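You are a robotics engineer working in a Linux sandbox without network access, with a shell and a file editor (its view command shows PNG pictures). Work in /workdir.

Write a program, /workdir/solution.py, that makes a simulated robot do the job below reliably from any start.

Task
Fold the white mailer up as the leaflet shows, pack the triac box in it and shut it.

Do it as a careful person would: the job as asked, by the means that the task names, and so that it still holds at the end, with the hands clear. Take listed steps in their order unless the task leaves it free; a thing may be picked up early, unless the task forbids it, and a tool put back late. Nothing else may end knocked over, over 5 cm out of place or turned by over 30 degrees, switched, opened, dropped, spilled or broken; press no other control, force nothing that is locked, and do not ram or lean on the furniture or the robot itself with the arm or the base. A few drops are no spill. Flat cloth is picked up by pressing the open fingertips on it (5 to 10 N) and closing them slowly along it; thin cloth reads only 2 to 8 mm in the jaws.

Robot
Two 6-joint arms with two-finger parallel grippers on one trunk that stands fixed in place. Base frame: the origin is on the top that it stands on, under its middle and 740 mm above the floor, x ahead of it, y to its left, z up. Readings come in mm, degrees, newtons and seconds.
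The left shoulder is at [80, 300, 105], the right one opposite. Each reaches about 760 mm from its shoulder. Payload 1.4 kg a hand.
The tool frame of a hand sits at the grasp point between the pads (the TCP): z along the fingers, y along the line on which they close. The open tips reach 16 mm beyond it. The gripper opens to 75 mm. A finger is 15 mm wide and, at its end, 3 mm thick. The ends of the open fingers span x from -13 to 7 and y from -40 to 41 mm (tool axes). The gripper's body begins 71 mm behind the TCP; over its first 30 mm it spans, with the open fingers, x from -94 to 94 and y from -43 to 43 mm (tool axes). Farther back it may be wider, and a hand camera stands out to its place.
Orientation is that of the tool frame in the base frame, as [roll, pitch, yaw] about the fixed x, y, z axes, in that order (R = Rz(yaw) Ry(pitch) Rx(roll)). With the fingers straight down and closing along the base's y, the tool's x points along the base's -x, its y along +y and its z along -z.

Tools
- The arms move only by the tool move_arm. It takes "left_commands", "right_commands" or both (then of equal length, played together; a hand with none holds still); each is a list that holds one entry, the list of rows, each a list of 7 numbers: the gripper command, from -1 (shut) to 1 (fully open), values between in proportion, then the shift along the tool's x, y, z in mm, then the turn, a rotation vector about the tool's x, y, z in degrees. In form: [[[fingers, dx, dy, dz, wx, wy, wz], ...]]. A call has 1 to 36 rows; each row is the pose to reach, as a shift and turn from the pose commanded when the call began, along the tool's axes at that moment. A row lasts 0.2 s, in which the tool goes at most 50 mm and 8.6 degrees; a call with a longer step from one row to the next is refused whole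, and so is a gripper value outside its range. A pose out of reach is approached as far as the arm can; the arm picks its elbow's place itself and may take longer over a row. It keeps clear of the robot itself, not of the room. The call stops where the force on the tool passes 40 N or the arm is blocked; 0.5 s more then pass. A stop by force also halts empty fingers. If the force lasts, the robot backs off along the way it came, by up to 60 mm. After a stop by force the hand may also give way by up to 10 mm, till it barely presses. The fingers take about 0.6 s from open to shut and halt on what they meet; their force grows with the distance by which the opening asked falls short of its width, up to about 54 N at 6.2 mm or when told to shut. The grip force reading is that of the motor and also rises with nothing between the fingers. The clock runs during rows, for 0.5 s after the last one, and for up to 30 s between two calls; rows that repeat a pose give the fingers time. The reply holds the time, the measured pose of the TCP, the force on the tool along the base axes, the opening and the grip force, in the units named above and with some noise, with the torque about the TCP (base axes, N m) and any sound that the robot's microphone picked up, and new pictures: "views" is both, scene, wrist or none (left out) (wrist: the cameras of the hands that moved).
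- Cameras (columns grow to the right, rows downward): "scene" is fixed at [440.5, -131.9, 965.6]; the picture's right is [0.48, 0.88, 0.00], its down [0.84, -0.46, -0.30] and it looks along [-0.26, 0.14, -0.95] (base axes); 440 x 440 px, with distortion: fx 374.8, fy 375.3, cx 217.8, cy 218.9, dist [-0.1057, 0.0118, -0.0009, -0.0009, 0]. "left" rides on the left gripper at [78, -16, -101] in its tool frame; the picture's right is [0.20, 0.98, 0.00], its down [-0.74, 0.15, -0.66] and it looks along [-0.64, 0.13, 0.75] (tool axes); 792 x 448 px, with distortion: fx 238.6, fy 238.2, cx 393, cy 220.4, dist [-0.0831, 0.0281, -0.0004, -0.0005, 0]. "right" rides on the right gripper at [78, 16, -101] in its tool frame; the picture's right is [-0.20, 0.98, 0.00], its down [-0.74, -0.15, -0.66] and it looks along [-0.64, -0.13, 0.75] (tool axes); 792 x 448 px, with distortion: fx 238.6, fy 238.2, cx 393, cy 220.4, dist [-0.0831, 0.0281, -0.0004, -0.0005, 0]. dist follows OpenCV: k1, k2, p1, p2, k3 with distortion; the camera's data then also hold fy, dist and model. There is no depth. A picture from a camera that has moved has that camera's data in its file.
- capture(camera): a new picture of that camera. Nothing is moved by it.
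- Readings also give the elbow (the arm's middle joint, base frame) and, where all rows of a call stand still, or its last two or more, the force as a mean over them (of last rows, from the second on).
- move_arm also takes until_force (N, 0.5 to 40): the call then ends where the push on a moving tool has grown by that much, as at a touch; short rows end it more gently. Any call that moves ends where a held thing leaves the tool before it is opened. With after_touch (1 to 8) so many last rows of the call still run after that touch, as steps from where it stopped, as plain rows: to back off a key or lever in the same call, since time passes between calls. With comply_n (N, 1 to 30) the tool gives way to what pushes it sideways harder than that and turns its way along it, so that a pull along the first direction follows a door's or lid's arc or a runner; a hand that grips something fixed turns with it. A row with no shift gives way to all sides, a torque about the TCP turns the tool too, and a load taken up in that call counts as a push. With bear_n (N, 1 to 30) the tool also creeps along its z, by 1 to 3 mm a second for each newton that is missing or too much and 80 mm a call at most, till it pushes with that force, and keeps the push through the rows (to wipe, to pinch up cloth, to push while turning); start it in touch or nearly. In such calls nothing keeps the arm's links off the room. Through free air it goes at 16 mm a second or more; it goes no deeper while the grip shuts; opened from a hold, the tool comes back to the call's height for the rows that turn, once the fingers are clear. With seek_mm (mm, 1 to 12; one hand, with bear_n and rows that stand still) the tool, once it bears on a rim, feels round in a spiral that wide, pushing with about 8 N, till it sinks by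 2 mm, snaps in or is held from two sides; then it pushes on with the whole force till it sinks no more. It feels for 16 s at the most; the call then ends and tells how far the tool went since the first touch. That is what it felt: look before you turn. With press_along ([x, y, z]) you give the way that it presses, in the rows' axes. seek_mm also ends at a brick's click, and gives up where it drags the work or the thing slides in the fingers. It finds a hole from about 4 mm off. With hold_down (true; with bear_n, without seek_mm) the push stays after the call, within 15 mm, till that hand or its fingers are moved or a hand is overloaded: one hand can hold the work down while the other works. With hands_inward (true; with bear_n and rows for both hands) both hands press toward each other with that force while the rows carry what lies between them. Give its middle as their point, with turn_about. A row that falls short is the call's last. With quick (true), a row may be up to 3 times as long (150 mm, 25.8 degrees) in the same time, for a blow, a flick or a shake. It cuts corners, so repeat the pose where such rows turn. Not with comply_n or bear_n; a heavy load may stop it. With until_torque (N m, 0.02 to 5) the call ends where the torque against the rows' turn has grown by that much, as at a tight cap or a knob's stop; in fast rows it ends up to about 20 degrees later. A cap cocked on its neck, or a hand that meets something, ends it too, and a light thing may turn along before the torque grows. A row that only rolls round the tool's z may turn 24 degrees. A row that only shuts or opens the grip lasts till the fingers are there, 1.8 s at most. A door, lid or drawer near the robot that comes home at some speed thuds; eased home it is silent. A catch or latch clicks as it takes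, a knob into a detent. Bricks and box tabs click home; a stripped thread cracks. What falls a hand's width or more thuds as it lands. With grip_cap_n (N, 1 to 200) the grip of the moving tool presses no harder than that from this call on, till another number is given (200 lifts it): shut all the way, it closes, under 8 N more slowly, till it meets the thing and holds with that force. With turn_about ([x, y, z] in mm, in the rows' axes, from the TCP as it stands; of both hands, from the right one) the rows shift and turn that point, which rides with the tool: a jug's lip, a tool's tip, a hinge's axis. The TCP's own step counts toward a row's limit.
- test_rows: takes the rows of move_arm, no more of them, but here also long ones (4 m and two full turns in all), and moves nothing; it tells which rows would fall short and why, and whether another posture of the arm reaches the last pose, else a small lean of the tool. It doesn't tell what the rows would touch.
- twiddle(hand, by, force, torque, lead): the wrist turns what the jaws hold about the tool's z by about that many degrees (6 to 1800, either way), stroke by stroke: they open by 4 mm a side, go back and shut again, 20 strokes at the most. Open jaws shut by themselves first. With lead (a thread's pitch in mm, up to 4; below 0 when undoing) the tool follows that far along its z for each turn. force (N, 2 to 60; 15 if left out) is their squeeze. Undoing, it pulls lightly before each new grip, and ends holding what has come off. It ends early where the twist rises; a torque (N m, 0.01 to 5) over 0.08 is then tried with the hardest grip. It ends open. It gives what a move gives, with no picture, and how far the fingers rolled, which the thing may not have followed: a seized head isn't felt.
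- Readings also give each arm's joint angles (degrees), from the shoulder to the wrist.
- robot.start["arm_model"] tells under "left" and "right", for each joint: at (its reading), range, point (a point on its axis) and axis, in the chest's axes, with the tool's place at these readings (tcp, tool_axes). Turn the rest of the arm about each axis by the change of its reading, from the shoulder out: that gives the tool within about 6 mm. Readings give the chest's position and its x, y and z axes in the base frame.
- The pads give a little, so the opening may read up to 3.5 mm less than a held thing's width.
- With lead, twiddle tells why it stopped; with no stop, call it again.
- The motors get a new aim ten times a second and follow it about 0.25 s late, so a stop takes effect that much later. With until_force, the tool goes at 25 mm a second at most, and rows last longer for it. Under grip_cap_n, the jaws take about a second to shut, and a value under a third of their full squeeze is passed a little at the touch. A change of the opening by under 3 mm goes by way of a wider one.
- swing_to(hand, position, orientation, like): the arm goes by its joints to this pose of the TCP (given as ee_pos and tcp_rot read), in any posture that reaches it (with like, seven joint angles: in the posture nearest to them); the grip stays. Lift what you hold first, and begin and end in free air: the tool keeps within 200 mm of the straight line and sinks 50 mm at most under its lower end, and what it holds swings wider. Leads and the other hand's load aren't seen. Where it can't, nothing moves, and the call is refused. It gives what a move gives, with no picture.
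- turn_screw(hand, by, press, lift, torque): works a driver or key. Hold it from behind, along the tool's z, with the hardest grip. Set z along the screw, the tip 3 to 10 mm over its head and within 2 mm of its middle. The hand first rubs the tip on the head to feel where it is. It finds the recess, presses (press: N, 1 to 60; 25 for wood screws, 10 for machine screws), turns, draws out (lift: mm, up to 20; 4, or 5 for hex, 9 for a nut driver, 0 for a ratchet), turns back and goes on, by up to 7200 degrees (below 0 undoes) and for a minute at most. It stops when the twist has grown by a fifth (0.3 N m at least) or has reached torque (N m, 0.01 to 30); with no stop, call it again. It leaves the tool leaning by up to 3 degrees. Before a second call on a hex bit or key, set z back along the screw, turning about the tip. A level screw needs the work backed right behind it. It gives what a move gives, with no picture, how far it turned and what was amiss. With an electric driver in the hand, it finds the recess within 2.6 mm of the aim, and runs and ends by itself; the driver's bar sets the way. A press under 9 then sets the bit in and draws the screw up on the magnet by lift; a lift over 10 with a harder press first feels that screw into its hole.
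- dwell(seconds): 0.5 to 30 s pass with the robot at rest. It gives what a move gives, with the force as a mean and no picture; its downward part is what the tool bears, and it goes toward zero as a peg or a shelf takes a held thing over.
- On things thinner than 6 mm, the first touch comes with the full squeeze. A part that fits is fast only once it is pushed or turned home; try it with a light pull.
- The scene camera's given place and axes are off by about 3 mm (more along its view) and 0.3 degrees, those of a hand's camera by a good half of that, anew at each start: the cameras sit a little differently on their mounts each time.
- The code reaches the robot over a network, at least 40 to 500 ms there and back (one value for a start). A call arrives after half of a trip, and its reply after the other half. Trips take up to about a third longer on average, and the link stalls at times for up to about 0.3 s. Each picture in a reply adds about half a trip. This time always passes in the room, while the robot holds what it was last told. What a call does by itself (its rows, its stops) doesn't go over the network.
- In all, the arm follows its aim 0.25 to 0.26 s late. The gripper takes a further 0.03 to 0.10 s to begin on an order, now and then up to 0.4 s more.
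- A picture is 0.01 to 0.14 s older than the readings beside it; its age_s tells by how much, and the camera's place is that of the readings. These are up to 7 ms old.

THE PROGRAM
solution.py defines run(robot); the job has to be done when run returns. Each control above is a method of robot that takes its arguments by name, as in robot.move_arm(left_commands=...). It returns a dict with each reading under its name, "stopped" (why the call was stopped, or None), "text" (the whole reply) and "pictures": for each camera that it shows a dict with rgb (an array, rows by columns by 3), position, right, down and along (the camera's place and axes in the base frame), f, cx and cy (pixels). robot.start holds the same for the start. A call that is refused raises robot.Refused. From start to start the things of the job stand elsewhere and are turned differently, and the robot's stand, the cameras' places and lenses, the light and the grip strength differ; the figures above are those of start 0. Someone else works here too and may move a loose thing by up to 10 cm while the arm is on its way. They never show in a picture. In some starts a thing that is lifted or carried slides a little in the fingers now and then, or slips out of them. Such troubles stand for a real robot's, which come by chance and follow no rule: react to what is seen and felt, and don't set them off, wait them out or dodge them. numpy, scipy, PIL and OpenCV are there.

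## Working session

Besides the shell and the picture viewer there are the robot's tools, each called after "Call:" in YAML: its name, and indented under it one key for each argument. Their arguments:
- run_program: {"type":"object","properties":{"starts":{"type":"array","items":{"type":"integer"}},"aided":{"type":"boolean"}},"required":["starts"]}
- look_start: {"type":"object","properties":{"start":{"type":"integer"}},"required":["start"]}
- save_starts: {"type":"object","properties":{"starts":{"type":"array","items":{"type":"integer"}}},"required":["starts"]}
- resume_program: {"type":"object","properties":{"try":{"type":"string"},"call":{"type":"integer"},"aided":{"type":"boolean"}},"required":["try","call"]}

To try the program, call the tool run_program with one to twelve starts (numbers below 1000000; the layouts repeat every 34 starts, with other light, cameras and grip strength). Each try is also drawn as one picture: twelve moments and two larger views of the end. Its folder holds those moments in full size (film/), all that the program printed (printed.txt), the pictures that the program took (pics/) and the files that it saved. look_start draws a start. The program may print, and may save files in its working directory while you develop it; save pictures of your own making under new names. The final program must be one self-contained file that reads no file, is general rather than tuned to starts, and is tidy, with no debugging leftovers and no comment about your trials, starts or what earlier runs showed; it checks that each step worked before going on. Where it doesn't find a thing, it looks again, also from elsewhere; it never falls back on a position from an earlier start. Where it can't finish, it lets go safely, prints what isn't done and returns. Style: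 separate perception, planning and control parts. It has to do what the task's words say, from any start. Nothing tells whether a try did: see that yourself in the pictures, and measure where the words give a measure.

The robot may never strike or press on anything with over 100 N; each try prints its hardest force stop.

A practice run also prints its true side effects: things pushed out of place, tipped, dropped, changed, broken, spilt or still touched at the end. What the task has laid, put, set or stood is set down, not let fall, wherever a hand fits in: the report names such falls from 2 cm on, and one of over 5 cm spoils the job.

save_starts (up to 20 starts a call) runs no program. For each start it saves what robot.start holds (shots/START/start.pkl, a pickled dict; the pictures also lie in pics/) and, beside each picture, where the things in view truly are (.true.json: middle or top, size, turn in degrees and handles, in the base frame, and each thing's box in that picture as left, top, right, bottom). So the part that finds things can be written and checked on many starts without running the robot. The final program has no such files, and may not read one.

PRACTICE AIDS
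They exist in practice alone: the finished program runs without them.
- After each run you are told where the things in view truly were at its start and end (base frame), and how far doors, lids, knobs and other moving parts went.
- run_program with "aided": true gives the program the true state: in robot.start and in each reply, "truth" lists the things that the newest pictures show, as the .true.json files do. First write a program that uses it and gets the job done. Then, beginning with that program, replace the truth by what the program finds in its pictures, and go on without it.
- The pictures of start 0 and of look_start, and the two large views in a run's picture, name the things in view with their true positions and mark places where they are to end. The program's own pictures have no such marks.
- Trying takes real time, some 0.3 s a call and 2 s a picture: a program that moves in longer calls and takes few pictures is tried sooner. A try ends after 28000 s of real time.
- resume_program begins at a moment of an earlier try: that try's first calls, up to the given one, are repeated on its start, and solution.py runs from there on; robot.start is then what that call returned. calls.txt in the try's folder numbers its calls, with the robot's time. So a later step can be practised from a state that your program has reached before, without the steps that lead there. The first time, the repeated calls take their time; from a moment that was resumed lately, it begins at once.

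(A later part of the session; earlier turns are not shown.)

```bash
cd /workdir && mkdir -p bak && cp -r src bak/src_050 && cp dev/*.py bak/ 2>/dev/null; ls; wc -l src/*; cat mk; cat src/p1_geometry.py
```

```text
bak
dev
mk
o
pics
runs
shots
solution.py
src
start0
v
  278 src/p1_geometry.py
  451 src/p2_perception.py
  354 src/p3_planning.py
  127 src/p4_control.py
  658 src/p5_job.py
 1868 total
#!/usr/bin/env python
"""mk final | mk key=value ...   builds solution.py"""
import sys; sys.path.insert(0,'/workdir/dev'); import build
if sys.argv[1:]==['final']: open('/workdir/solution.py','w').write(build.source())
else:
    open('/workdir/solution.py','w').write(build.source()+'''

def run(robot):
    import sys; sys.path.insert(0,'/workdir/dev'); import harness
    class S:
        def __getattr__(s,k): return globals()[k]
        def __setattr__(s,k,v): globals()[k]=v
    harness.run(S(),robot,%s)
'''%','.join(sys.argv[1:]))
compile(open('/workdir/solution.py').read(),'s','exec')
"""Fold the white mailer up, pack the triac box in it and shut it.

The parts are geometry, perception, planning, control and the job itself.
Lengths are in mm, angles in degrees and forces in N.
"""
import re
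from collections import namedtuple
from contextlib import suppress
from functools import lru_cache

import cv2
import numpy as np
from scipy.ndimage import gaussian_filter1d, maximum_filter1d
from scipy.sparse.csgraph import dijkstra
from scipy.spatial.transform import Rotation

# ======================================================================================
# Geometry: poses, the robot's shape and the mailer's pattern
# ======================================================================================

LEFT, RIGHT = -1, 1
SIDES = (LEFT, RIGHT)
HAND = {LEFT: "left", RIGHT: "right"}
X, Y, Z = np.eye(3)


def unit(vector):
    return np.asarray(vector, float) / np.linalg.norm(vector)


def cos_sin(angle):
    return np.cos(np.radians(angle)), np.sin(np.radians(angle))


def wrapped(angle):
    return (angle + 180) % 360 - 180


def turned(vector):
    """The rotation matrix of a rotation vector."""
    return cv2.Rodrigues(np.radians(np.asarray(vector, float)))[0]


def pose(rotation, place):
    result = np.eye(4)
    result[:3, :3], result[:3, 3] = rotation, place
    return result


def invert(frame):
    return pose(frame[:3, :3].T, -frame[:3, :3].T @ frame[:3, 3])


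def apply(frame, points):
    return np.asarray(points, float) @ frame[:3, :3].T + frame[:3, 3]


def about(axis, point, angle):
    rotation = turned(np.asarray(axis) * angle)
    return pose(rotation, point - rotation @ point)


def on_table(x, y, yaw):
    return pose(turned(Z * yaw), (x, y, 0))


def turn_between(start, end):
    return Rotation.from_matrix(start[:3, :3].T @ end[:3, :3]).as_rotvec(degrees=True)


def blend(start, end, share):
    rotation = start[:3, :3] @ turned(share * turn_between(start, end))
    return pose(rotation, start[:3, 3] + share * (end[:3, 3] - start[:3, 3]))


def block(xs, ys, zs):
    return np.array([(x, y, z) for x in xs for y in ys for z in zs], float)


def cylinder(start, end, radius):
    along = unit(np.subtract(end, start))
    across = radius * unit(np.cross(along, (0.3, 0.5, 0.8)))
    ring = np.array([turned(along * angle) @ across for angle in range(0, 360, 45)])
    return np.r_[ring + start, ring + end]


def filled(corners):
    """The corners of a convex part, and points on the lines between them."""
    first, second = np.triu_indices(len(corners), 1)
    return np.linspace(corners[first], corners[second], 5).reshape(-1, 3)


def inside(polygon, points):
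    (x0, y0), (x1, y1) = polygon.T, np.roll(polygon, -1, 0).T
    x, y = points[:, :1], points[:, 1:2]
    crosses = ((y0 > y) != (y1 > y)) & (x < x0 + (x1 - x0) * (y - y0) / (y1 - y0 + 1e-9))
    return crosses.sum(1) % 2 == 1


# ---- The arms -------------------------------------------------------------------------

JOINT_POINTS = np.array([(60, 0, 64), (80, 0, 105), (80, 0, 369),
                         (325, 0, 429), (399, 0, 429), (434, 0, 429)], float)
JOINT_REST = np.array([0, 0, 90, 0, 90, 0.0])
JOINT_LOW = np.array([-148, -88, 2, -88, 2, -118.0])
JOINT_HIGH = np.array([173, 118, 175, 88, 178, 118.0])
SERVO_GIVE = np.degrees(1 / np.array([80, 80, 80, 10, 10, 10.0]))  # degrees per N m, shown by the readings
GEAR_GIVE = np.array([0.06, 0.06, 0.06, 1, 1, 1])                  # degrees per N m, not shown by them
HAND_WEIGHT = 11.0
HAND_CENTRE = np.array([-30, 0, -110.0])
TIP = np.array([0, 0, 16.0])
HAND_CAMERA = {side: pose(turned(11.6 * side * Z) @ turned(-41 * Y) @ turned(90 * Z), (78, 16 * side, -101))
               for side in SIDES}
FULLY_OPEN = 75.0
FINGER_SECTIONS = ((16, -7, 2.3), (-5, -25, 6), (-25, -42, 11.5), (-36, -58, 17), (-45, -93, 22), (-54, -93, 25))
POST = (((0, 0, 0), (0, 0, 35), 52), ((0, 0, 35), (0, 0, 75), 38), ((0, 0, 75), (-170, 0, 700), 22))
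BASE_PLATE = block((25, 95), (200, 400), (0, 12))

HAND_BOXES = (((-45, -45, -45), (7, 45, 16)), ((-94, -45, -300), (10, 45, -45)), ((10, -45, -150), (120, 45, -75)))

Posture = namedtuple("Posture", "tool points axes")
Obstacle = namedtuple("Obstacle", "frame low high")


def posture(side, joints):
    """The tool's pose, and a point and the axis of each joint."""
    shift = -300 * side * Y
    frame, points, axes = np.eye(4), [], []
    for point, axis, angle in zip(JOINT_POINTS + shift, (side * Z, Y, Y, Y, -side * Z, side * X),
                                  joints - JOINT_REST):
        points.append(apply(frame, point))
        axes.append(frame[:3, :3] @ axis)
        frame = frame @ about(axis, point, angle)
    return Posture(frame @ pose(turned(90 * Y), shift + (565.3, 0, 385)), np.array(points), np.array(axes))


def joints_for(side, tool):
    """The joint angles that give the tool this pose, with the elbow up."""
    wrist = apply(tool, (-44, 0, -166.3)) - (60, -300 * side, 105)
    yaw = np.degrees(np.arctan2(wrist[1], wrist[0]))
    local = turned(-yaw * Z) @ tool[:3, :3]
    swing = np.degrees(np.arcsin(np.clip(local[1, 2], -1, 1)))
    pitch = (np.degrees(np.arctan2(-local[2, 2], local[0, 2])) + 90) % 360 - 90
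    jaws = (turned(pitch * Y) @ turned(swing * Z)).T @ local[:, 1]
    out = np.hypot(*wrist[:2]) - 20 - 74 * cos_sin(pitch)[0]
    up = wrist[2] + 74 * cos_sin(pitch)[1]
    upper, fore = 264, np.hypot(245, 60)
    bend = np.arccos(np.clip((out ** 2 + up ** 2 - upper ** 2 - fore ** 2) / (2 * upper * fore), -1, 1))
    shoulder = np.degrees(np.arctan2(out, up) - np.arctan2(fore * np.sin(bend), upper + fore * np.cos(bend)))
    elbow = np.degrees(bend + np.arctan2(60, 245))
    return np.array([side * yaw, shoulder, elbow, pitch + 90 - shoulder - elbow, 90 - side * swing,
                     side * np.degrees(np.arctan2(jaws[2], jaws[1]))])


def joint_torques(arm, point, force):
    """What a force at a point of the tool makes of torque at the joints, in N m."""
    return np.cross(arm.axes, apply(arm.tool, point) - arm.points) @ force / 1000


def sag(side, joints):
    """How far the gears give under the weight of the hand."""
    return GEAR_GIVE * joint_torques(posture(side, joints), HAND_CENTRE, -HAND_WEIGHT * Z)


def hand_parts(side, width):
    """Convex parts of the fingers and the gripper's body, then of the camera, in the tool's axes."""
    fingers = [np.concatenate([block((back, 6.5), (sign * width / 2, sign * (width / 2 + thick)), (z,))
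                               for z, back, thick in pair])
               for sign in SIDES for pair in zip(FINGER_SECTIONS, FINGER_SECTIONS[1:])]
    body = [block((-94, 10), (-43, 43), (-51, -80)), cylinder((-44, 0, -80), (-44, 0, -195), 35)]
    camera = [cylinder((74, 16 * side, -97), (98, 21 * side, -125), 22),
              cylinder((-15, 0, -125), (90, 16 * side, -122), 8)]
    return fingers + body, camera


def hand_points(side):
    """Points all over the hand, its fingers shut and half open."""
    points = np.concatenate([filled(part) for width in (0, 45) for part in sum(hand_parts(side, width), [])])
    return points[np.unique(np.round(points / 22), axis=0, return_index=True)[1]]


HAND_POINTS = {side: hand_points(side) for side in SIDES}


def arm_links(arm):
    """The links as (start, end, radius), from the table to the wrist."""
    points = [arm.points[0] * (1, 1, 0), *arm.points[1:5]]
    return list(zip(points, points[1:], (48, 42, 40, 36)))


# ---- The mailer -----------------------------------------------------------------------
# Its frame lies under the middle of its floor, with x along the length and y toward the lid.

CARD = 3.0
HALF_LENGTH, HALF_WIDTH, WALL_HEIGHT = 88.1, 51.5, 51.0
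EAR_HINGE, WING_HINGE, LID_HINGE, FLAP_HINGE = 85.0, 76.7, 99.6, 199.0
SLOT = 81.75
LOCKED_SIDE = (89.5, 82, 98)  # outer wall, wall top and inner wall with the tab in its slot
TRIAC_SIZE = (100.0, 52.0, 28.0)

Panel = namedtuple("Panel", "parent hinge axis outline")


def panel(parent, hinge, axis, outline):
    return Panel(parent, np.array([*hinge, CARD / 2]), np.asarray(axis, float), np.array(outline, float))


def both_halves(points):
    return points + [(-x, y) for x, y in reversed(points)]


EAR = np.array([(85, 54.5), (129.5, 54.5), (132.5, 57.5), (132.5, 81.5), (108, 96.6), (85, 97.2)])
MIDDLE_PANELS = {
    "floor": panel(None, (0, 0), X, both_halves([(HALF_LENGTH, -HALF_WIDTH), (HALF_LENGTH, HALF_WIDTH)])),
    "front": panel("floor", (0, -HALF_WIDTH), -X,
                   both_halves([(3.4, -89.5), (8.9, -93.5), (11, -100), (85, -100), (85, -HALF_WIDTH)])),
    "back": panel("floor", (0, HALF_WIDTH), X, both_halves([(85, HALF_WIDTH), (85, LID_HINGE)])),
    "lid": panel("back", (0, LID_HINGE), X, both_halves([(WING_HINGE, LID_HINGE), (WING_HINGE, FLAP_HINGE)])),
    "flap": panel("lid", (0, FLAP_HINGE), X,
                  both_halves([(72.5, FLAP_HINGE), (72.5, 223), (70, 232), (64, 239), (55, 241.5)])),
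}
SIDE_PANELS = {
    "front ear": panel("front", (EAR_HINGE, 0), -Y, EAR * (1, -1)),
    "back ear": panel("back", (EAR_HINGE, 0), -Y, EAR),
    "outer wall": panel("floor", (HALF_LENGTH, 0), -Y,
                        [(HALF_LENGTH, -52.8), (136.2, -52.8), (136.2, 52.8), (HALF_LENGTH, 52.8)]),
    "wall top": panel("outer wall", (136.2, 0), -Y, [(136.2, -48), (143.2, -48), (143.2, 48), (136.2, 48)]),
    "inner wall": panel("wall top", (143.2, 0), -Y, [(143.2, -48), (189.5, -45.5), (189.5, 45.5), (143.2, 48)]),
    "wing": panel("lid", (WING_HINGE, 0), -Y,
                  [(WING_HINGE, 102.5), (82, 103), (90, 106.7), (97.5, 112.6), (104.3, 120.5), (110.3, 130.3),
                   (116.3, 144), (116.3, 178.5), (WING_HINGE, 193.3)]),
}
RIGHT_HALF = {**MIDDLE_PANELS, **SIDE_PANELS}


def own(side, name):
    """The full name of a panel on this side."""
    return f"{HAND[side]} {name}" if name in SIDE_PANELS else name


PANELS = {own(side, name): Panel(own(side, p.parent), p.hinge * (side, 1, 1), p.axis * (1, side, 1),
                                 p.outline * (side, 1))
          for side in SIDES for name, p in RIGHT_HALF.items()}
NAMES = list(PANELS)
HINGES = NAMES[1:]


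def panel_poses(angles, panels=PANELS):
    """The pose of each panel in the mailer's frame, for the given angles of its hinges."""
    poses = {}
    for name, p in panels.items():
        poses[name] = poses[p.parent] @ about(p.axis, p.hinge, angles.get(name, 0)) if p.parent else np.eye(4)
    return poses


def rides_on(name, hinge):
    return name is not None and (name == hinge or rides_on(PANELS[name].parent, hinge))


def rim_samples(spacing=4):
    """Points round all panels: (panel's number, point, direction, outward normal, whether the card is cut)."""
    samples = []
    for number, p in enumerate(PANELS.values()):
        for start, end in zip(p.outline, np.roll(p.outline, -1, 0)):
            count = max(1, round(np.linalg.norm(end - start) / spacing))
            points = start + np.outer((np.arange(count) + 0.5) / count, end - start)
            along = unit(end - start)
            outward = np.array([along[1], -along[0]])
            if inside(p.outline, points + 0.2 * outward).all():
                outward = -outward
            joined = np.any([inside(other.outline, points + 0.3 * outward) for other in PANELS.values()], 0)
            samples += [(number, (*point, 0), (*along, 0), (*outward, 0), not hinge)
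                        for point, hinge in zip(points, joined)]
    return [np.array(column) for column in zip(*samples)]


RIM = rim_samples()
RIDES = np.array([[rides_on(name, hinge) for hinge in HINGES] for name in NAMES])
```

```bash
cd /workdir && cat src/p2_perception.py
```

```text
# ======================================================================================
# Perception: outlines in the pictures, and a Kalman filter over the mailer and the arms
# ======================================================================================

SCENE = 0
CAMERA = {**HAND, SCENE: "scene"}

Edges = namedtuple("Edges", "panel points pixels normals rim free weight scale")
Fit = namedtuple("Fit", "matched share on_table")
Match = namedtuple("Match", "score x y yaw")


def sample(image, pixels):
    """The image's values at an array of (column, row) places."""
    values = cv2.remap(image, pixels.reshape(len(pixels), -1, 2).astype(np.float32), None, cv2.INTER_LINEAR,
                       borderMode=cv2.BORDER_REPLICATE)
    return values.reshape(pixels.shape[:-1] + image.shape[2:])


def first_hit(poses, eye, points, skip=None):
    """The share of the way from the eye to each point at which card is first met."""
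    nearest = np.full(len(points), np.inf)
    for number, (name, p) in enumerate(PANELS.items()):
        local = invert(poses[name])
        start = apply(local, eye)
        ray = apply(local, points) - start
        share = (CARD * (start[2] > CARD / 2) - start[2]) / (ray[:, 2] + 1e-9)
        spot = start[:2] + share[:, None] * ray[:, :2]
        hit = (share > 0) & (share < nearest) & ((spot > p.outline.min(0)) & (spot < p.outline.max(0))).all(1)
        if skip is not None:
            hit &= skip != number
        if hit.any():
            hit[hit] = inside(p.outline, spot[hit])
            nearest[hit] = share[hit]
    return nearest


class View:
    """One picture with its lens, its colours told apart and what the robot hides of it."""

    def __init__(self, camera, picture):
        self.camera, self.picture = camera, picture
        axes = Rotation.from_matrix(np.c_[picture["right"], picture["down"], picture["along"]]).as_matrix()
        self.told_pose = pose(axes, picture["position"])
        self.joints = self.mount = None
        colours = cv2.GaussianBlur(np.log(picture["rgb"].astype(np.float32) + 12), (0, 0), 0.7)
        self.shade, self.tint = colours[..., 0], colours[..., 2] - colours[..., 0]
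        self.blue = self.layers = None
        self.hidden = np.zeros(self.tint.shape, np.uint8)

    def bluest_tint(self):
        tints = self.tint[::4, ::4]
        return np.median(tints[tints > np.percentile(tints, 97) - 0.1])

    def mark_table(self, table_tint):
        self.blue = np.clip((self.tint - table_tint + 0.43) / 0.3, 0, 1).astype(np.float32)
        self.layers = np.dstack([self.shade, self.tint, self.blue])

    def project(self, eye, points):
        local = (points - eye[:3, 3]) @ eye[:3, :3]
        x, y = np.moveaxis(np.clip(local[..., :2] / np.maximum(local[..., 2:], 1e-3), -2.3, 2.3), -1, 0)
        lens = self.picture
        k1, k2, p1, p2, k3 = lens.get("dist", np.zeros(5))
        r2 = x * x + y * y
        radial = 1 + r2 * (k1 + r2 * (k2 + r2 * k3))
        column = lens["f"] * (x * radial + 2 * p1 * x * y + p2 * (r2 + 2 * x * x)) + lens["cx"]
        row = lens.get("fy", lens["f"]) * (y * radial + 2 * p2 * x * y + p1 * (r2 + 2 * y * y)) + lens["cy"]
        return np.stack([column, row], -1)

    def hide(self, eye, parts):
        """Leave out of the picture what these convex parts cover."""
        covered = np.zeros_like(self.hidden)
        for corners in parts:
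            points = filled(corners)
            points = points[(points - eye[:3, 3]) @ eye[:3, 2] > 15]
            if len(points) > 2:
                cv2.fillConvexPoly(covered, cv2.convexHull(self.project(eye, points).astype(np.int32)), 1)
        self.hidden |= cv2.dilate(covered, np.ones((7, 7), np.uint8))

    def shows(self, eye, points, pixels):
        height, width = self.hidden.shape
        seen = ((pixels > 4) & (pixels < (width - 5, height - 5))).all(-1) & ((points - eye[:3, 3]) @ eye[:3, 2] > 25)
        seen[seen] = self.hidden[pixels[seen][:, 1].astype(int), pixels[seen][:, 0].astype(int)] == 0
        return seen

    def outline(self, eye, angles, wanted):
        """The edges of the wanted panels that should show, with the eye given in the mailer's frame."""
        poses = panel_poses(angles)
        number, spot, along, outward, cut = (column[wanted[RIM[0]]] for column in RIM)
        frames = np.array(list(poses.values()))[number]
        spot, along, outward = (np.einsum("nij,nj->ni", frames[:, :3, :3], v) for v in (spot, along, outward))
        centre, face = eye[:3, 3], frames[:, :3, 2]
        facing = np.sign(((centre - frames[:, :3, 3]) * face).sum(1) - CARD / 2)[:, None]
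        points = frames[:, :3, 3] + spot + face * CARD * (facing > 0)
        pixels = self.project(eye, points)
        tangents = self.project(eye, points + along) - pixels
        scale = np.linalg.norm(tangents, axis=1) + 1e-9
        normals = tangents[:, ::-1] * (1, -1) / scale[:, None]
        spread = ((self.project(eye, points + outward) - pixels) * normals).sum(1)
        normals *= np.sign(spread)[:, None]
        rim = ((self.project(eye, points - CARD * facing * face) - pixels) * normals).sum(1)
        i = np.flatnonzero(self.shows(eye, points, pixels) & (np.abs(spread) > 0.08 * scale))
        distance = np.linalg.norm(points[i] - centre, axis=1)
        seen = first_hit(poses, centre, points[i] - 1.5 * outward[i], number[i]) > 1 - 1 / distance
        aside = np.cross(along[i], points[i] - centre)
        aside *= (np.sign((aside * outward[i]).sum(1)) / np.linalg.norm(aside, axis=1))[:, None]
        free = np.isinf(first_hit(poses, centre, points[i] + aside * (2 + distance[:, None] / 100), number[i]))
        keep = seen & (free | (cut[i] & (rim[i] > 0.8)))
        i = i[keep]
        return Edges(number[i], points[i], pixels[i], normals[i], np.maximum(rim[i], 0) * cut[i], free[keep],
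                     np.minimum(scale[i], 1), self.picture["f"] / distance[keep])

    def across(self, edges, offsets):
        """Shade, tint and blue at these offsets along each edge's normal."""
        pixels = edges.pixels[:, None] + offsets[..., None] * edges.normals[:, None]
        return np.moveaxis(sample(self.layers, pixels), -1, 0)

    def edge_likeness(self, edges, offsets):
        """How much the picture looks like each edge at these offsets from it, from 0 to about 1.5."""
        def saturated(slope):
            return np.maximum(slope, 0) / (1 + np.abs(slope))

        offsets = offsets + np.zeros((len(edges.rim), 1))
        rim = edges.rim[:, None]
        into_rim = (self.across(edges, offsets - 1) - self.across(edges, offsets + 1))[0]
        shade, tint, blue = self.across(edges, offsets + rim + 1) - self.across(edges, offsets + rim - 1)
        silhouette = saturated(blue / 0.35) + 0.6 * saturated(np.hypot(shade, 2.5 * tint) / 0.12)
        return silhouette * edges.free[:, None] + 0.8 * saturated(into_rim / 0.2) * (rim > 0.8)

    def ground(self, eye, xs, ys):
        """The table's plane from above: 1 where something hides the table, -1 where it shows, 0 if unseen."""
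        points = np.stack([*np.meshgrid(xs, ys), np.zeros((len(ys), len(xs)))], -1)
        pixels = self.project(eye, points)
        return (self.shows(eye, points, pixels) * (1 - 2 * sample(self.blue, pixels))).astype(np.float32)


def match_shape(view, eye, solids, guess, reach, yaws, cell, band):
    """Where on the table near the guess a thing made of these convex solids best explains the picture."""
    centre = eye[:3, 3] - (*guess, 0)

    def shadow(solid, yaw):
        points = solid @ turned(yaw * Z).T
        stretch = centre[2] / np.maximum(centre[2] - points[:, 2:], centre[2] / 3)
        return (centre + (points - centre) * stretch)[:, :2]

    shapes = [[shadow(solid, yaw) for solid in solids] for yaw in yaws]
    half = int((max(np.abs(np.concatenate(shape)).max() for shape in shapes) + band) / cell) + 2
    steps = int(reach / cell)
    grid = cell * np.arange(-half - steps, half + steps + 1)
    ground = view.ground(eye, guess[0] + grid, guess[1] + grid)
    disc = cv2.getStructuringElement(cv2.MORPH_ELLIPSE, (2 * round(band / cell) + 1,) * 2)
    best = Match(-1, *guess, 0)
    for yaw, shape in zip(yaws, shapes):
        body = np.zeros((2 * half + 1,) * 2, np.float32)
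        for corners in shape:
            cv2.fillConvexPoly(body, cv2.convexHull((16 * (corners / cell + half)).astype(np.int32)), 1, shift=4)
        inner, outer = body - 0.8 * cv2.erode(body, disc), cv2.dilate(body, disc) - body
        covered, clear = (cv2.matchTemplate(ground, area / abs(area.sum()), cv2.TM_CCORR) for area in (inner, -outer))
        _, score, _, spot = cv2.minMaxLoc((covered + clear) / 4 + np.minimum(covered, clear) / 2)
        best = max(best, Match(score, *(guess + cell * (np.array(spot) - steps)), yaw))
    return best


def match_triac(view, eye, guess, reach):
    """The triac box lying on the table near the guess; its lid is clear, and its outermost pixels are lost."""
    length, width, height = np.subtract(TRIAC_SIZE, (0, 0, 8))
    lost = 0.7 * np.linalg.norm(eye[:3, 3] - (*guess, 0)) / view.picture["f"]
    solids = [block((lost - length / 2, length / 2 - lost), (lost - width / 2, width / 2 - lost), (0, height))]
    found = match_shape(view, eye, solids, guess, reach, np.arange(0, 180, 10), 4, 12)
    found = match_shape(view, eye, solids, found[1:3], 30, np.arange(0, 180, 6), 3, 9)
    return match_shape(view, eye, solids, found[1:3], 8, found.yaw + np.arange(-8, 9, 2), 1, 6)


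def table_edge(view, eye):
    """How far ahead the table ends, and over how many mm of its length that was seen."""
    cell, band = 2, 8
    xs = np.arange(200, 520, cell)
    ground = view.ground(eye, xs, np.arange(-300, 340, cell))
    sums = np.cumsum(ground, 1) / band
    before, beyond = sums[:, band:-band] - sums[:, :-2 * band], sums[:, 2 * band:] - sums[:, band:-band]
    table_farther = np.cumsum((ground < -0.5)[:, ::-1], 1)[:, ::-1][:, 2 * band:] > band
    votes = (np.clip(np.minimum(-before, beyond), 0, 1) * ~table_farther).sum(0)
    return xs[band + votes.argmax()] + cell / 2, cell * votes.max()


def likeliest_step(likeness, weights, effect, away, rng):
    """The step that best lays the edges on their likeness profiles, found by the cross-entropy method.

    Steps are in standard deviations: effect gives each edge's shift in pixels for them, and away
    tells how far the estimate already is from the expected one.
    """
    _, strengths, directions = np.linalg.svd(effect * np.sqrt(weights)[:, None], full_matrices=False)
    directions = directions[:max(1, min(12, (strengths > 4).sum()))]
    effect, away = effect @ directions.T, directions @ away
    blurred = np.array([gaussian_filter1d(likeness, 2.0 ** k, mode="constant") * 1.4 ** k for k in range(5)])
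    rows, middle = np.arange(len(likeness)), likeness.shape[1] // 2
    mean, cov = np.zeros(len(away)), np.eye(len(away)) * 1.7
    for _ in range(12):
        steps = rng.multivariate_normal(mean, cov, 600)
        blur = np.clip(np.log2(np.sqrt(((effect @ cov) * effect).sum(1)) / 2 + 1e-9), 0, 4).round().astype(int)
        columns = np.clip(steps @ effect.T + middle + 0.5, 0, 2 * middle).astype(int)
        scores = 0.6 * blurred[blur, rows, columns] @ weights - 0.5 * ((steps + away) ** 2).sum(1)
        best = steps[np.argsort(scores)[-60:]]
        mean, cov = best.mean(0), 0.75 * np.atleast_2d(np.cov(best.T)) + 0.25 * cov
    return mean @ directions


class Tracker:
    """Kalman filter over the mailer's place and folds, and over what the arms and cameras tell wrongly."""

    PLACE, LIFT, FOLDS = np.arange(3), np.arange(3, 6), np.arange(6, 22)
    OFFSET = {LEFT: np.arange(22, 28), RIGHT: np.arange(28, 34)}
    PLAY = {LEFT: np.arange(34, 40), RIGHT: np.arange(40, 46)}
    MOUNT = {LEFT: np.arange(46, 52), RIGHT: np.arange(52, 58), SCENE: np.arange(58, 64)}
    PLAY_SPREAD = np.array([0.25, 0.3, 0.3, 0.6, 0.6, 0.6])
    UNSURE = 10
    ANGLES = np.arange(-25, 155.0)

    def __init__(self):
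        self.mean, self.cov = np.zeros(64), np.zeros((64, 64))
        self.rng = np.random.default_rng(1)
        self.table_tint, self.last_joints, self.evidence = {}, {}, {}
        self.reset(self.PLACE, (200, 0, 0), (300, 300, 90))
        self.reset(self.LIFT, 0, 0.05)
        self.reset(self.FOLDS, 0, 0.1)
        self.reset(self.MOUNT[SCENE], 0, (3, 3, 6, 0.3, 0.3, 0.3))
        for side in SIDES:
            self.reset(self.OFFSET[side], 0, (2, 2, 2, 3, 3, 3.5))
            self.reset(self.PLAY[side], 0, self.PLAY_SPREAD)
            self.reset(self.MOUNT[side], 0, (1.3, 1.3, 1.8, 0.2, 0.2, 0.2))

    # ---- What is known

    def mailer(self, state=None):
        x, y, yaw, z, roll, pitch = (self.mean if state is None else state)[:6]
        return on_table(x, y, yaw) @ pose(turned((roll, pitch, 0)), z * Z)

    def place(self):
        return self.mean[self.PLACE].copy()

    def angles(self, state=None):
        return dict(zip(HINGES, (self.mean if state is None else state)[self.FOLDS]))

    def spreads(self):
        return dict(zip(HINGES, np.sqrt(np.abs(np.diag(self.cov)))[self.FOLDS]))

    def obstacles(self):
        return [Obstacle(self.mailer() @ folded, (*p.outline.min(0), 0), (*p.outline.max(0), CARD))
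                for p, folded in zip(PANELS.values(), panel_poses(self.angles()).values())]

    def landmarks(self, name="floor"):
        """The middles of all panels, and the corners of the floor and of the named panel."""
        solids = self.solids(self.mailer())
        return np.r_[[solid.mean(0) for solid in solids], solids[0], solids[NAMES.index(name)]]

    def solids(self, frame):
        """The corners of all panels, for a mailer that lies at this frame."""
        return [apply(frame @ folded, np.c_[p.outline, np.full(len(p.outline), CARD / 2)])
                for p, folded in zip(PANELS.values(), panel_poses(self.angles()).values())]

    def joint_error(self, side, state=None):
        state = self.mean if state is None else state
        return state[self.OFFSET[side]] + state[self.PLAY[side]]

    def eye(self, view, state=None):
        error = (self.mean if state is None else state)[self.MOUNT[view.camera]]
        frame = view.told_pose
        if view.camera != SCENE:
            frame = posture(view.camera, view.joints + self.joint_error(view.camera, state)).tool @ view.mount
        return frame @ pose(turned(error[3:]), error[:3])

    # ---- What the robot does to it

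    def reset(self, indices, mean, spread):
        self.mean[indices] = mean
        self.cov[indices] = self.cov[:, indices] = 0
        self.cov[indices, indices] = np.square(spread)

    def expect_fold(self, name, angle, spread):
        self.reset(self.FOLDS[[HINGES.index(name)]], angle, spread)
        self.evidence[name] = 0

    def expect_place(self, place, shift, turn):
        """The mailer was brought here, or left here, give or take so much."""
        self.mean[self.PLACE] = place
        self.cov[self.PLACE, self.PLACE] += np.square((shift, shift, turn))

    def loosen(self, shift, turn, fold):
        """The mailer was handled: its place and the folds that are not locked may have changed by about so much."""
        self.expect_place(self.place(), shift, turn)
        variance = self.cov[self.FOLDS, self.FOLDS]
        self.cov[self.FOLDS, self.FOLDS] = np.maximum(variance, np.minimum(variance + fold ** 2, 36)) * (variance > 1e-6)
        self.reset(self.LIFT, 0, (0.5, 0.5, 0.5))

    def follow_arm(self, side, joints):
        """The play in the joints is known only near the posture in which it was seen."""
        kept = np.exp(-np.linalg.norm(joints - self.last_joints.get(side, joints)) / 120)
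        play = self.PLAY[side]
        self.mean[play] *= kept
        self.cov[play] *= kept
        self.cov[:, play] *= kept
        self.cov[play, play] += (1 - kept ** 2) * self.PLAY_SPREAD ** 2
        self.last_joints[side] = joints

    # ---- What the pictures tell

    def view(self, camera, picture, told_tool, joints, widths):
        """Prepare a picture; told_tool is the pose read for the hand that carries the camera."""
        view = View(camera, picture)
        self.table_tint[camera] = self.table_tint.get(camera) or view.bluest_tint()
        view.mark_table(self.table_tint[camera])
        parts = [cylinder(*piece) for piece in POST]
        if camera != SCENE:
            view.joints, view.mount = joints[camera], invert(told_tool) @ view.told_pose
        for side in SIDES:
            arm = posture(side, joints[side] + self.joint_error(side))
            gripper, lens = hand_parts(side, widths[side])
            parts += [apply(arm.tool, part) for part in gripper + lens * (side != camera)]
            parts += [cylinder(*link) for link in arm_links(arm)] + [BASE_PLATE * (1, -side, 1)]
        view.hide(self.eye(view), parts)
        return view

    def outline(self, view, state, wanted):
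        return view.outline(invert(self.mailer(state)) @ self.eye(view, state), self.angles(state), wanted)

    def pixel_jacobian(self, view, state, panels, points):
        """How the pixels of points on these panels move with each element of the state."""
        mailer, eye, poses = self.mailer(state), self.eye(view, state), panel_poses(self.angles(state))
        spin, pivot, slide = np.zeros((3, len(state), 3))
        slide[[0, 1, 3]], spin[[2, 4, 5]], pivot[:6] = (X, Y, Z), (Z, *mailer[:3, :2].T), mailer[:3, 3]
        for index, name in zip(self.FOLDS, HINGES):
            frame = mailer @ poses[name]
            spin[index], pivot[index] = frame[:3, :3] @ PANELS[name].axis, apply(frame, PANELS[name].hinge)
        mount = self.MOUNT[view.camera]
        slide[mount[:3]], spin[mount[3:]], pivot[mount] = -eye[:3, :3].T, -eye[:3, :3].T, eye[:3, 3]
        if view.camera != SCENE:
            arm = posture(view.camera, view.joints + self.joint_error(view.camera, state))
            for joints in (self.OFFSET[view.camera], self.PLAY[view.camera]):
                spin[joints], pivot[joints] = -arm.axes, arm.points
        points = apply(mailer, points)[:, None]
        motion = np.cross(np.radians(spin), points - pivot) + slide
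        motion[:, self.FOLDS] *= RIDES[panels][..., None]
        lens = (view.project(eye, points + 0.01 * np.eye(3)) - view.project(eye, points)) / 0.01
        return np.einsum("nsi,nip->nps", motion, lens)

    def edge_jacobian(self, view, state, edges):
        return np.einsum("np,nps->ns", edges.normals, self.pixel_jacobian(view, state, edges.panel, edges.points))

    def sure_panels(self, given=None):
        """The panels whose folds are all about known, apart from a given one."""
        return ~RIDES[:, [spread > self.UNSURE and name != given for name, spread in self.spreads().items()]].any(1)

    def align(self, view):
        """Lay the outline of the panels whose folds are about known on the picture; changes nothing."""
        root = np.linalg.cholesky(self.cov + 1e-9 * np.eye(len(self.cov)))
        away, wanted = np.zeros(len(root)), self.sure_panels()
        for reach in (60, 30, 4, 3, 2):
            state = self.mean + root @ away
            edges = self.outline(view, state, wanted)
            if len(edges.rim) < 12:
                return self.mean, self.cov, Fit(0, 0, 0)
            effect = self.edge_jacobian(view, state, edges) @ root
            if reach > 10:
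                likeness = view.edge_likeness(edges, np.arange(-reach, reach + 1.0))
                narrow = 1 if reach > 30 else 0.5
                away += narrow * likeliest_step(likeness, edges.weight, narrow * effect, away / narrow, self.rng)
                continue
            offsets = np.arange(-reach, reach + 0.1, 0.25)
            likeness = view.edge_likeness(edges, offsets)
            peak = (likeness * np.exp(-0.1 * (offsets / reach) ** 2)).argmax(1)
            strength = likeness.max(1) * (peak > 0) * (peak < len(offsets) - 1)
            target = offsets[peak] + effect @ away
            noise = np.hypot(0.8, 0.5 * edges.scale)
            for _ in range(4):
                misfit = (target - effect @ away) / noise
                weight = edges.weight * np.clip(strength - 0.2, 0, 1) / (1 + (misfit / reach) ** 2) ** 2 / 5 / noise ** 2
                information = effect.T @ (effect * weight[:, None]) + np.eye(len(root))
                away = np.linalg.solve(information, effect.T @ (weight * target))
        matched = edges.weight @ ((strength > 0.3) & (np.abs(misfit) < 1.5))
        on_blue = edges.weight @ (view.across(edges, -3 * noise[:, None])[2, :, 0] > 0.7)
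        fit = Fit(matched, matched / edges.weight.sum(), on_blue / edges.weight.sum())
        return self.mean + root @ away, root @ np.linalg.solve(information, root.T), fit

    def sweep(self, view, state, name):
        """How well the picture bears out each angle of a fold."""
        index = self.FOLDS[HINGES.index(name)]
        wanted = RIDES[:, HINGES.index(name)] & self.sure_panels(name)
        state, near = state.copy(), np.arange(-5, 5.0)
        scores = np.zeros((len(self.ANGLES) // len(near), len(near)))
        for score, angle in zip(scores, self.ANGLES[5::len(near)]):
            state[index] = angle
            if abs(angle - self.mean[index]) < 4 * self.spreads()[name] + 5:
                edges = self.outline(view, state, wanted)
                if len(edges.rim):
                    offsets = np.outer(self.edge_jacobian(view, state, edges)[:, index], near)
                    likeness = np.max([view.edge_likeness(edges, offsets + shift) for shift in (-1.5, 0, 1.5)], 0)
                    score += edges.weight @ (np.minimum(likeness, 0.7) - 0.12 - view.across(edges, offsets - 5)[2])
        return gaussian_filter1d(maximum_filter1d(scores.ravel(), 3), 1)

    def settle(self, name):
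        """Take on the angle of an unsure fold once the evidence for it stands out; tells whether it does."""
        off = (self.ANGLES - self.angles()[name]) / self.spreads()[name]
        merit = np.where(np.abs(off) < 4, self.evidence[name] - 0.4 * off ** 2, -np.inf)
        best = self.ANGLES[merit.argmax()]
        if merit.max() - merit[np.abs(self.ANGLES - best) > 11].max() < 3:
            return False
        self.expect_fold(name, best, 4)
        return True

    def relocate(self, view):
        """Look for the mailer's shape all over the table; tells whether it was found."""
        solids = [solid for solid in self.solids(np.eye(4)) if solid[:, 2].max() < WALL_HEIGHT + 10]
        eye, (x, y, yaw) = self.eye(view), self.place()
        lost = self.cov[0, 0] > 100 ** 2
        yaws = yaw + (np.arange(0, 360, 6) if lost else np.arange(-48, 49, 6))
        found = match_shape(view, eye, solids, (x, y), 400 if lost else 160, yaws, 6, 18)
        found = match_shape(view, eye, solids, found[1:3], 18, found.yaw + np.arange(-6, 7, 1.5), 3, 12)
        if found.score < 0.15:
            return False
        corners = block((-100, 100), (-60, 60), (0,))
        for _ in range(2):
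            jacobian = self.pixel_jacobian(view, self.mean, np.zeros(4, int), corners).reshape(8, -1)
            expected, seen = (view.project(eye, apply(frame, corners)) for frame in (self.mailer(), on_table(*found[1:])))
            inverse = np.linalg.inv(jacobian @ self.cov @ jacobian.T + 5 ** 2 * np.eye(8))
            surprise = (seen - expected).ravel()
            if surprise @ inverse @ surprise < 25 and not lost:
                break
            self.reset(self.PLACE, found[1:], (60, 60, 20))
            lost = False
        gain = self.cov @ jacobian.T @ inverse
        self.mean, self.cov = self.mean + gain @ surprise, self.cov - gain @ jacobian @ self.cov
        return True

    def update(self, view, search=False):
        """Take a picture in; with search the mailer may be anywhere. Tells whether the mailer was seen."""
        before = self.mean.copy(), self.cov.copy()
        if not search or self.relocate(view):
            mean, cov, fit = self.align(view)
            self.fit = fit
            if fit.matched > 20 and fit.share > 0.4 and fit.on_table < 0.1:
                for name in HINGES:
                    if self.spreads()[name] > self.UNSURE and self.sure_panels(name)[NAMES.index(name)]:
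                        self.evidence[name] = self.evidence[name] + self.sweep(view, mean, name)
                        if self.settle(name):
                            mean, cov, fit = self.align(view)
                self.mean, self.cov = mean, cov
                return True
        self.mean, self.cov = before
        return False
```

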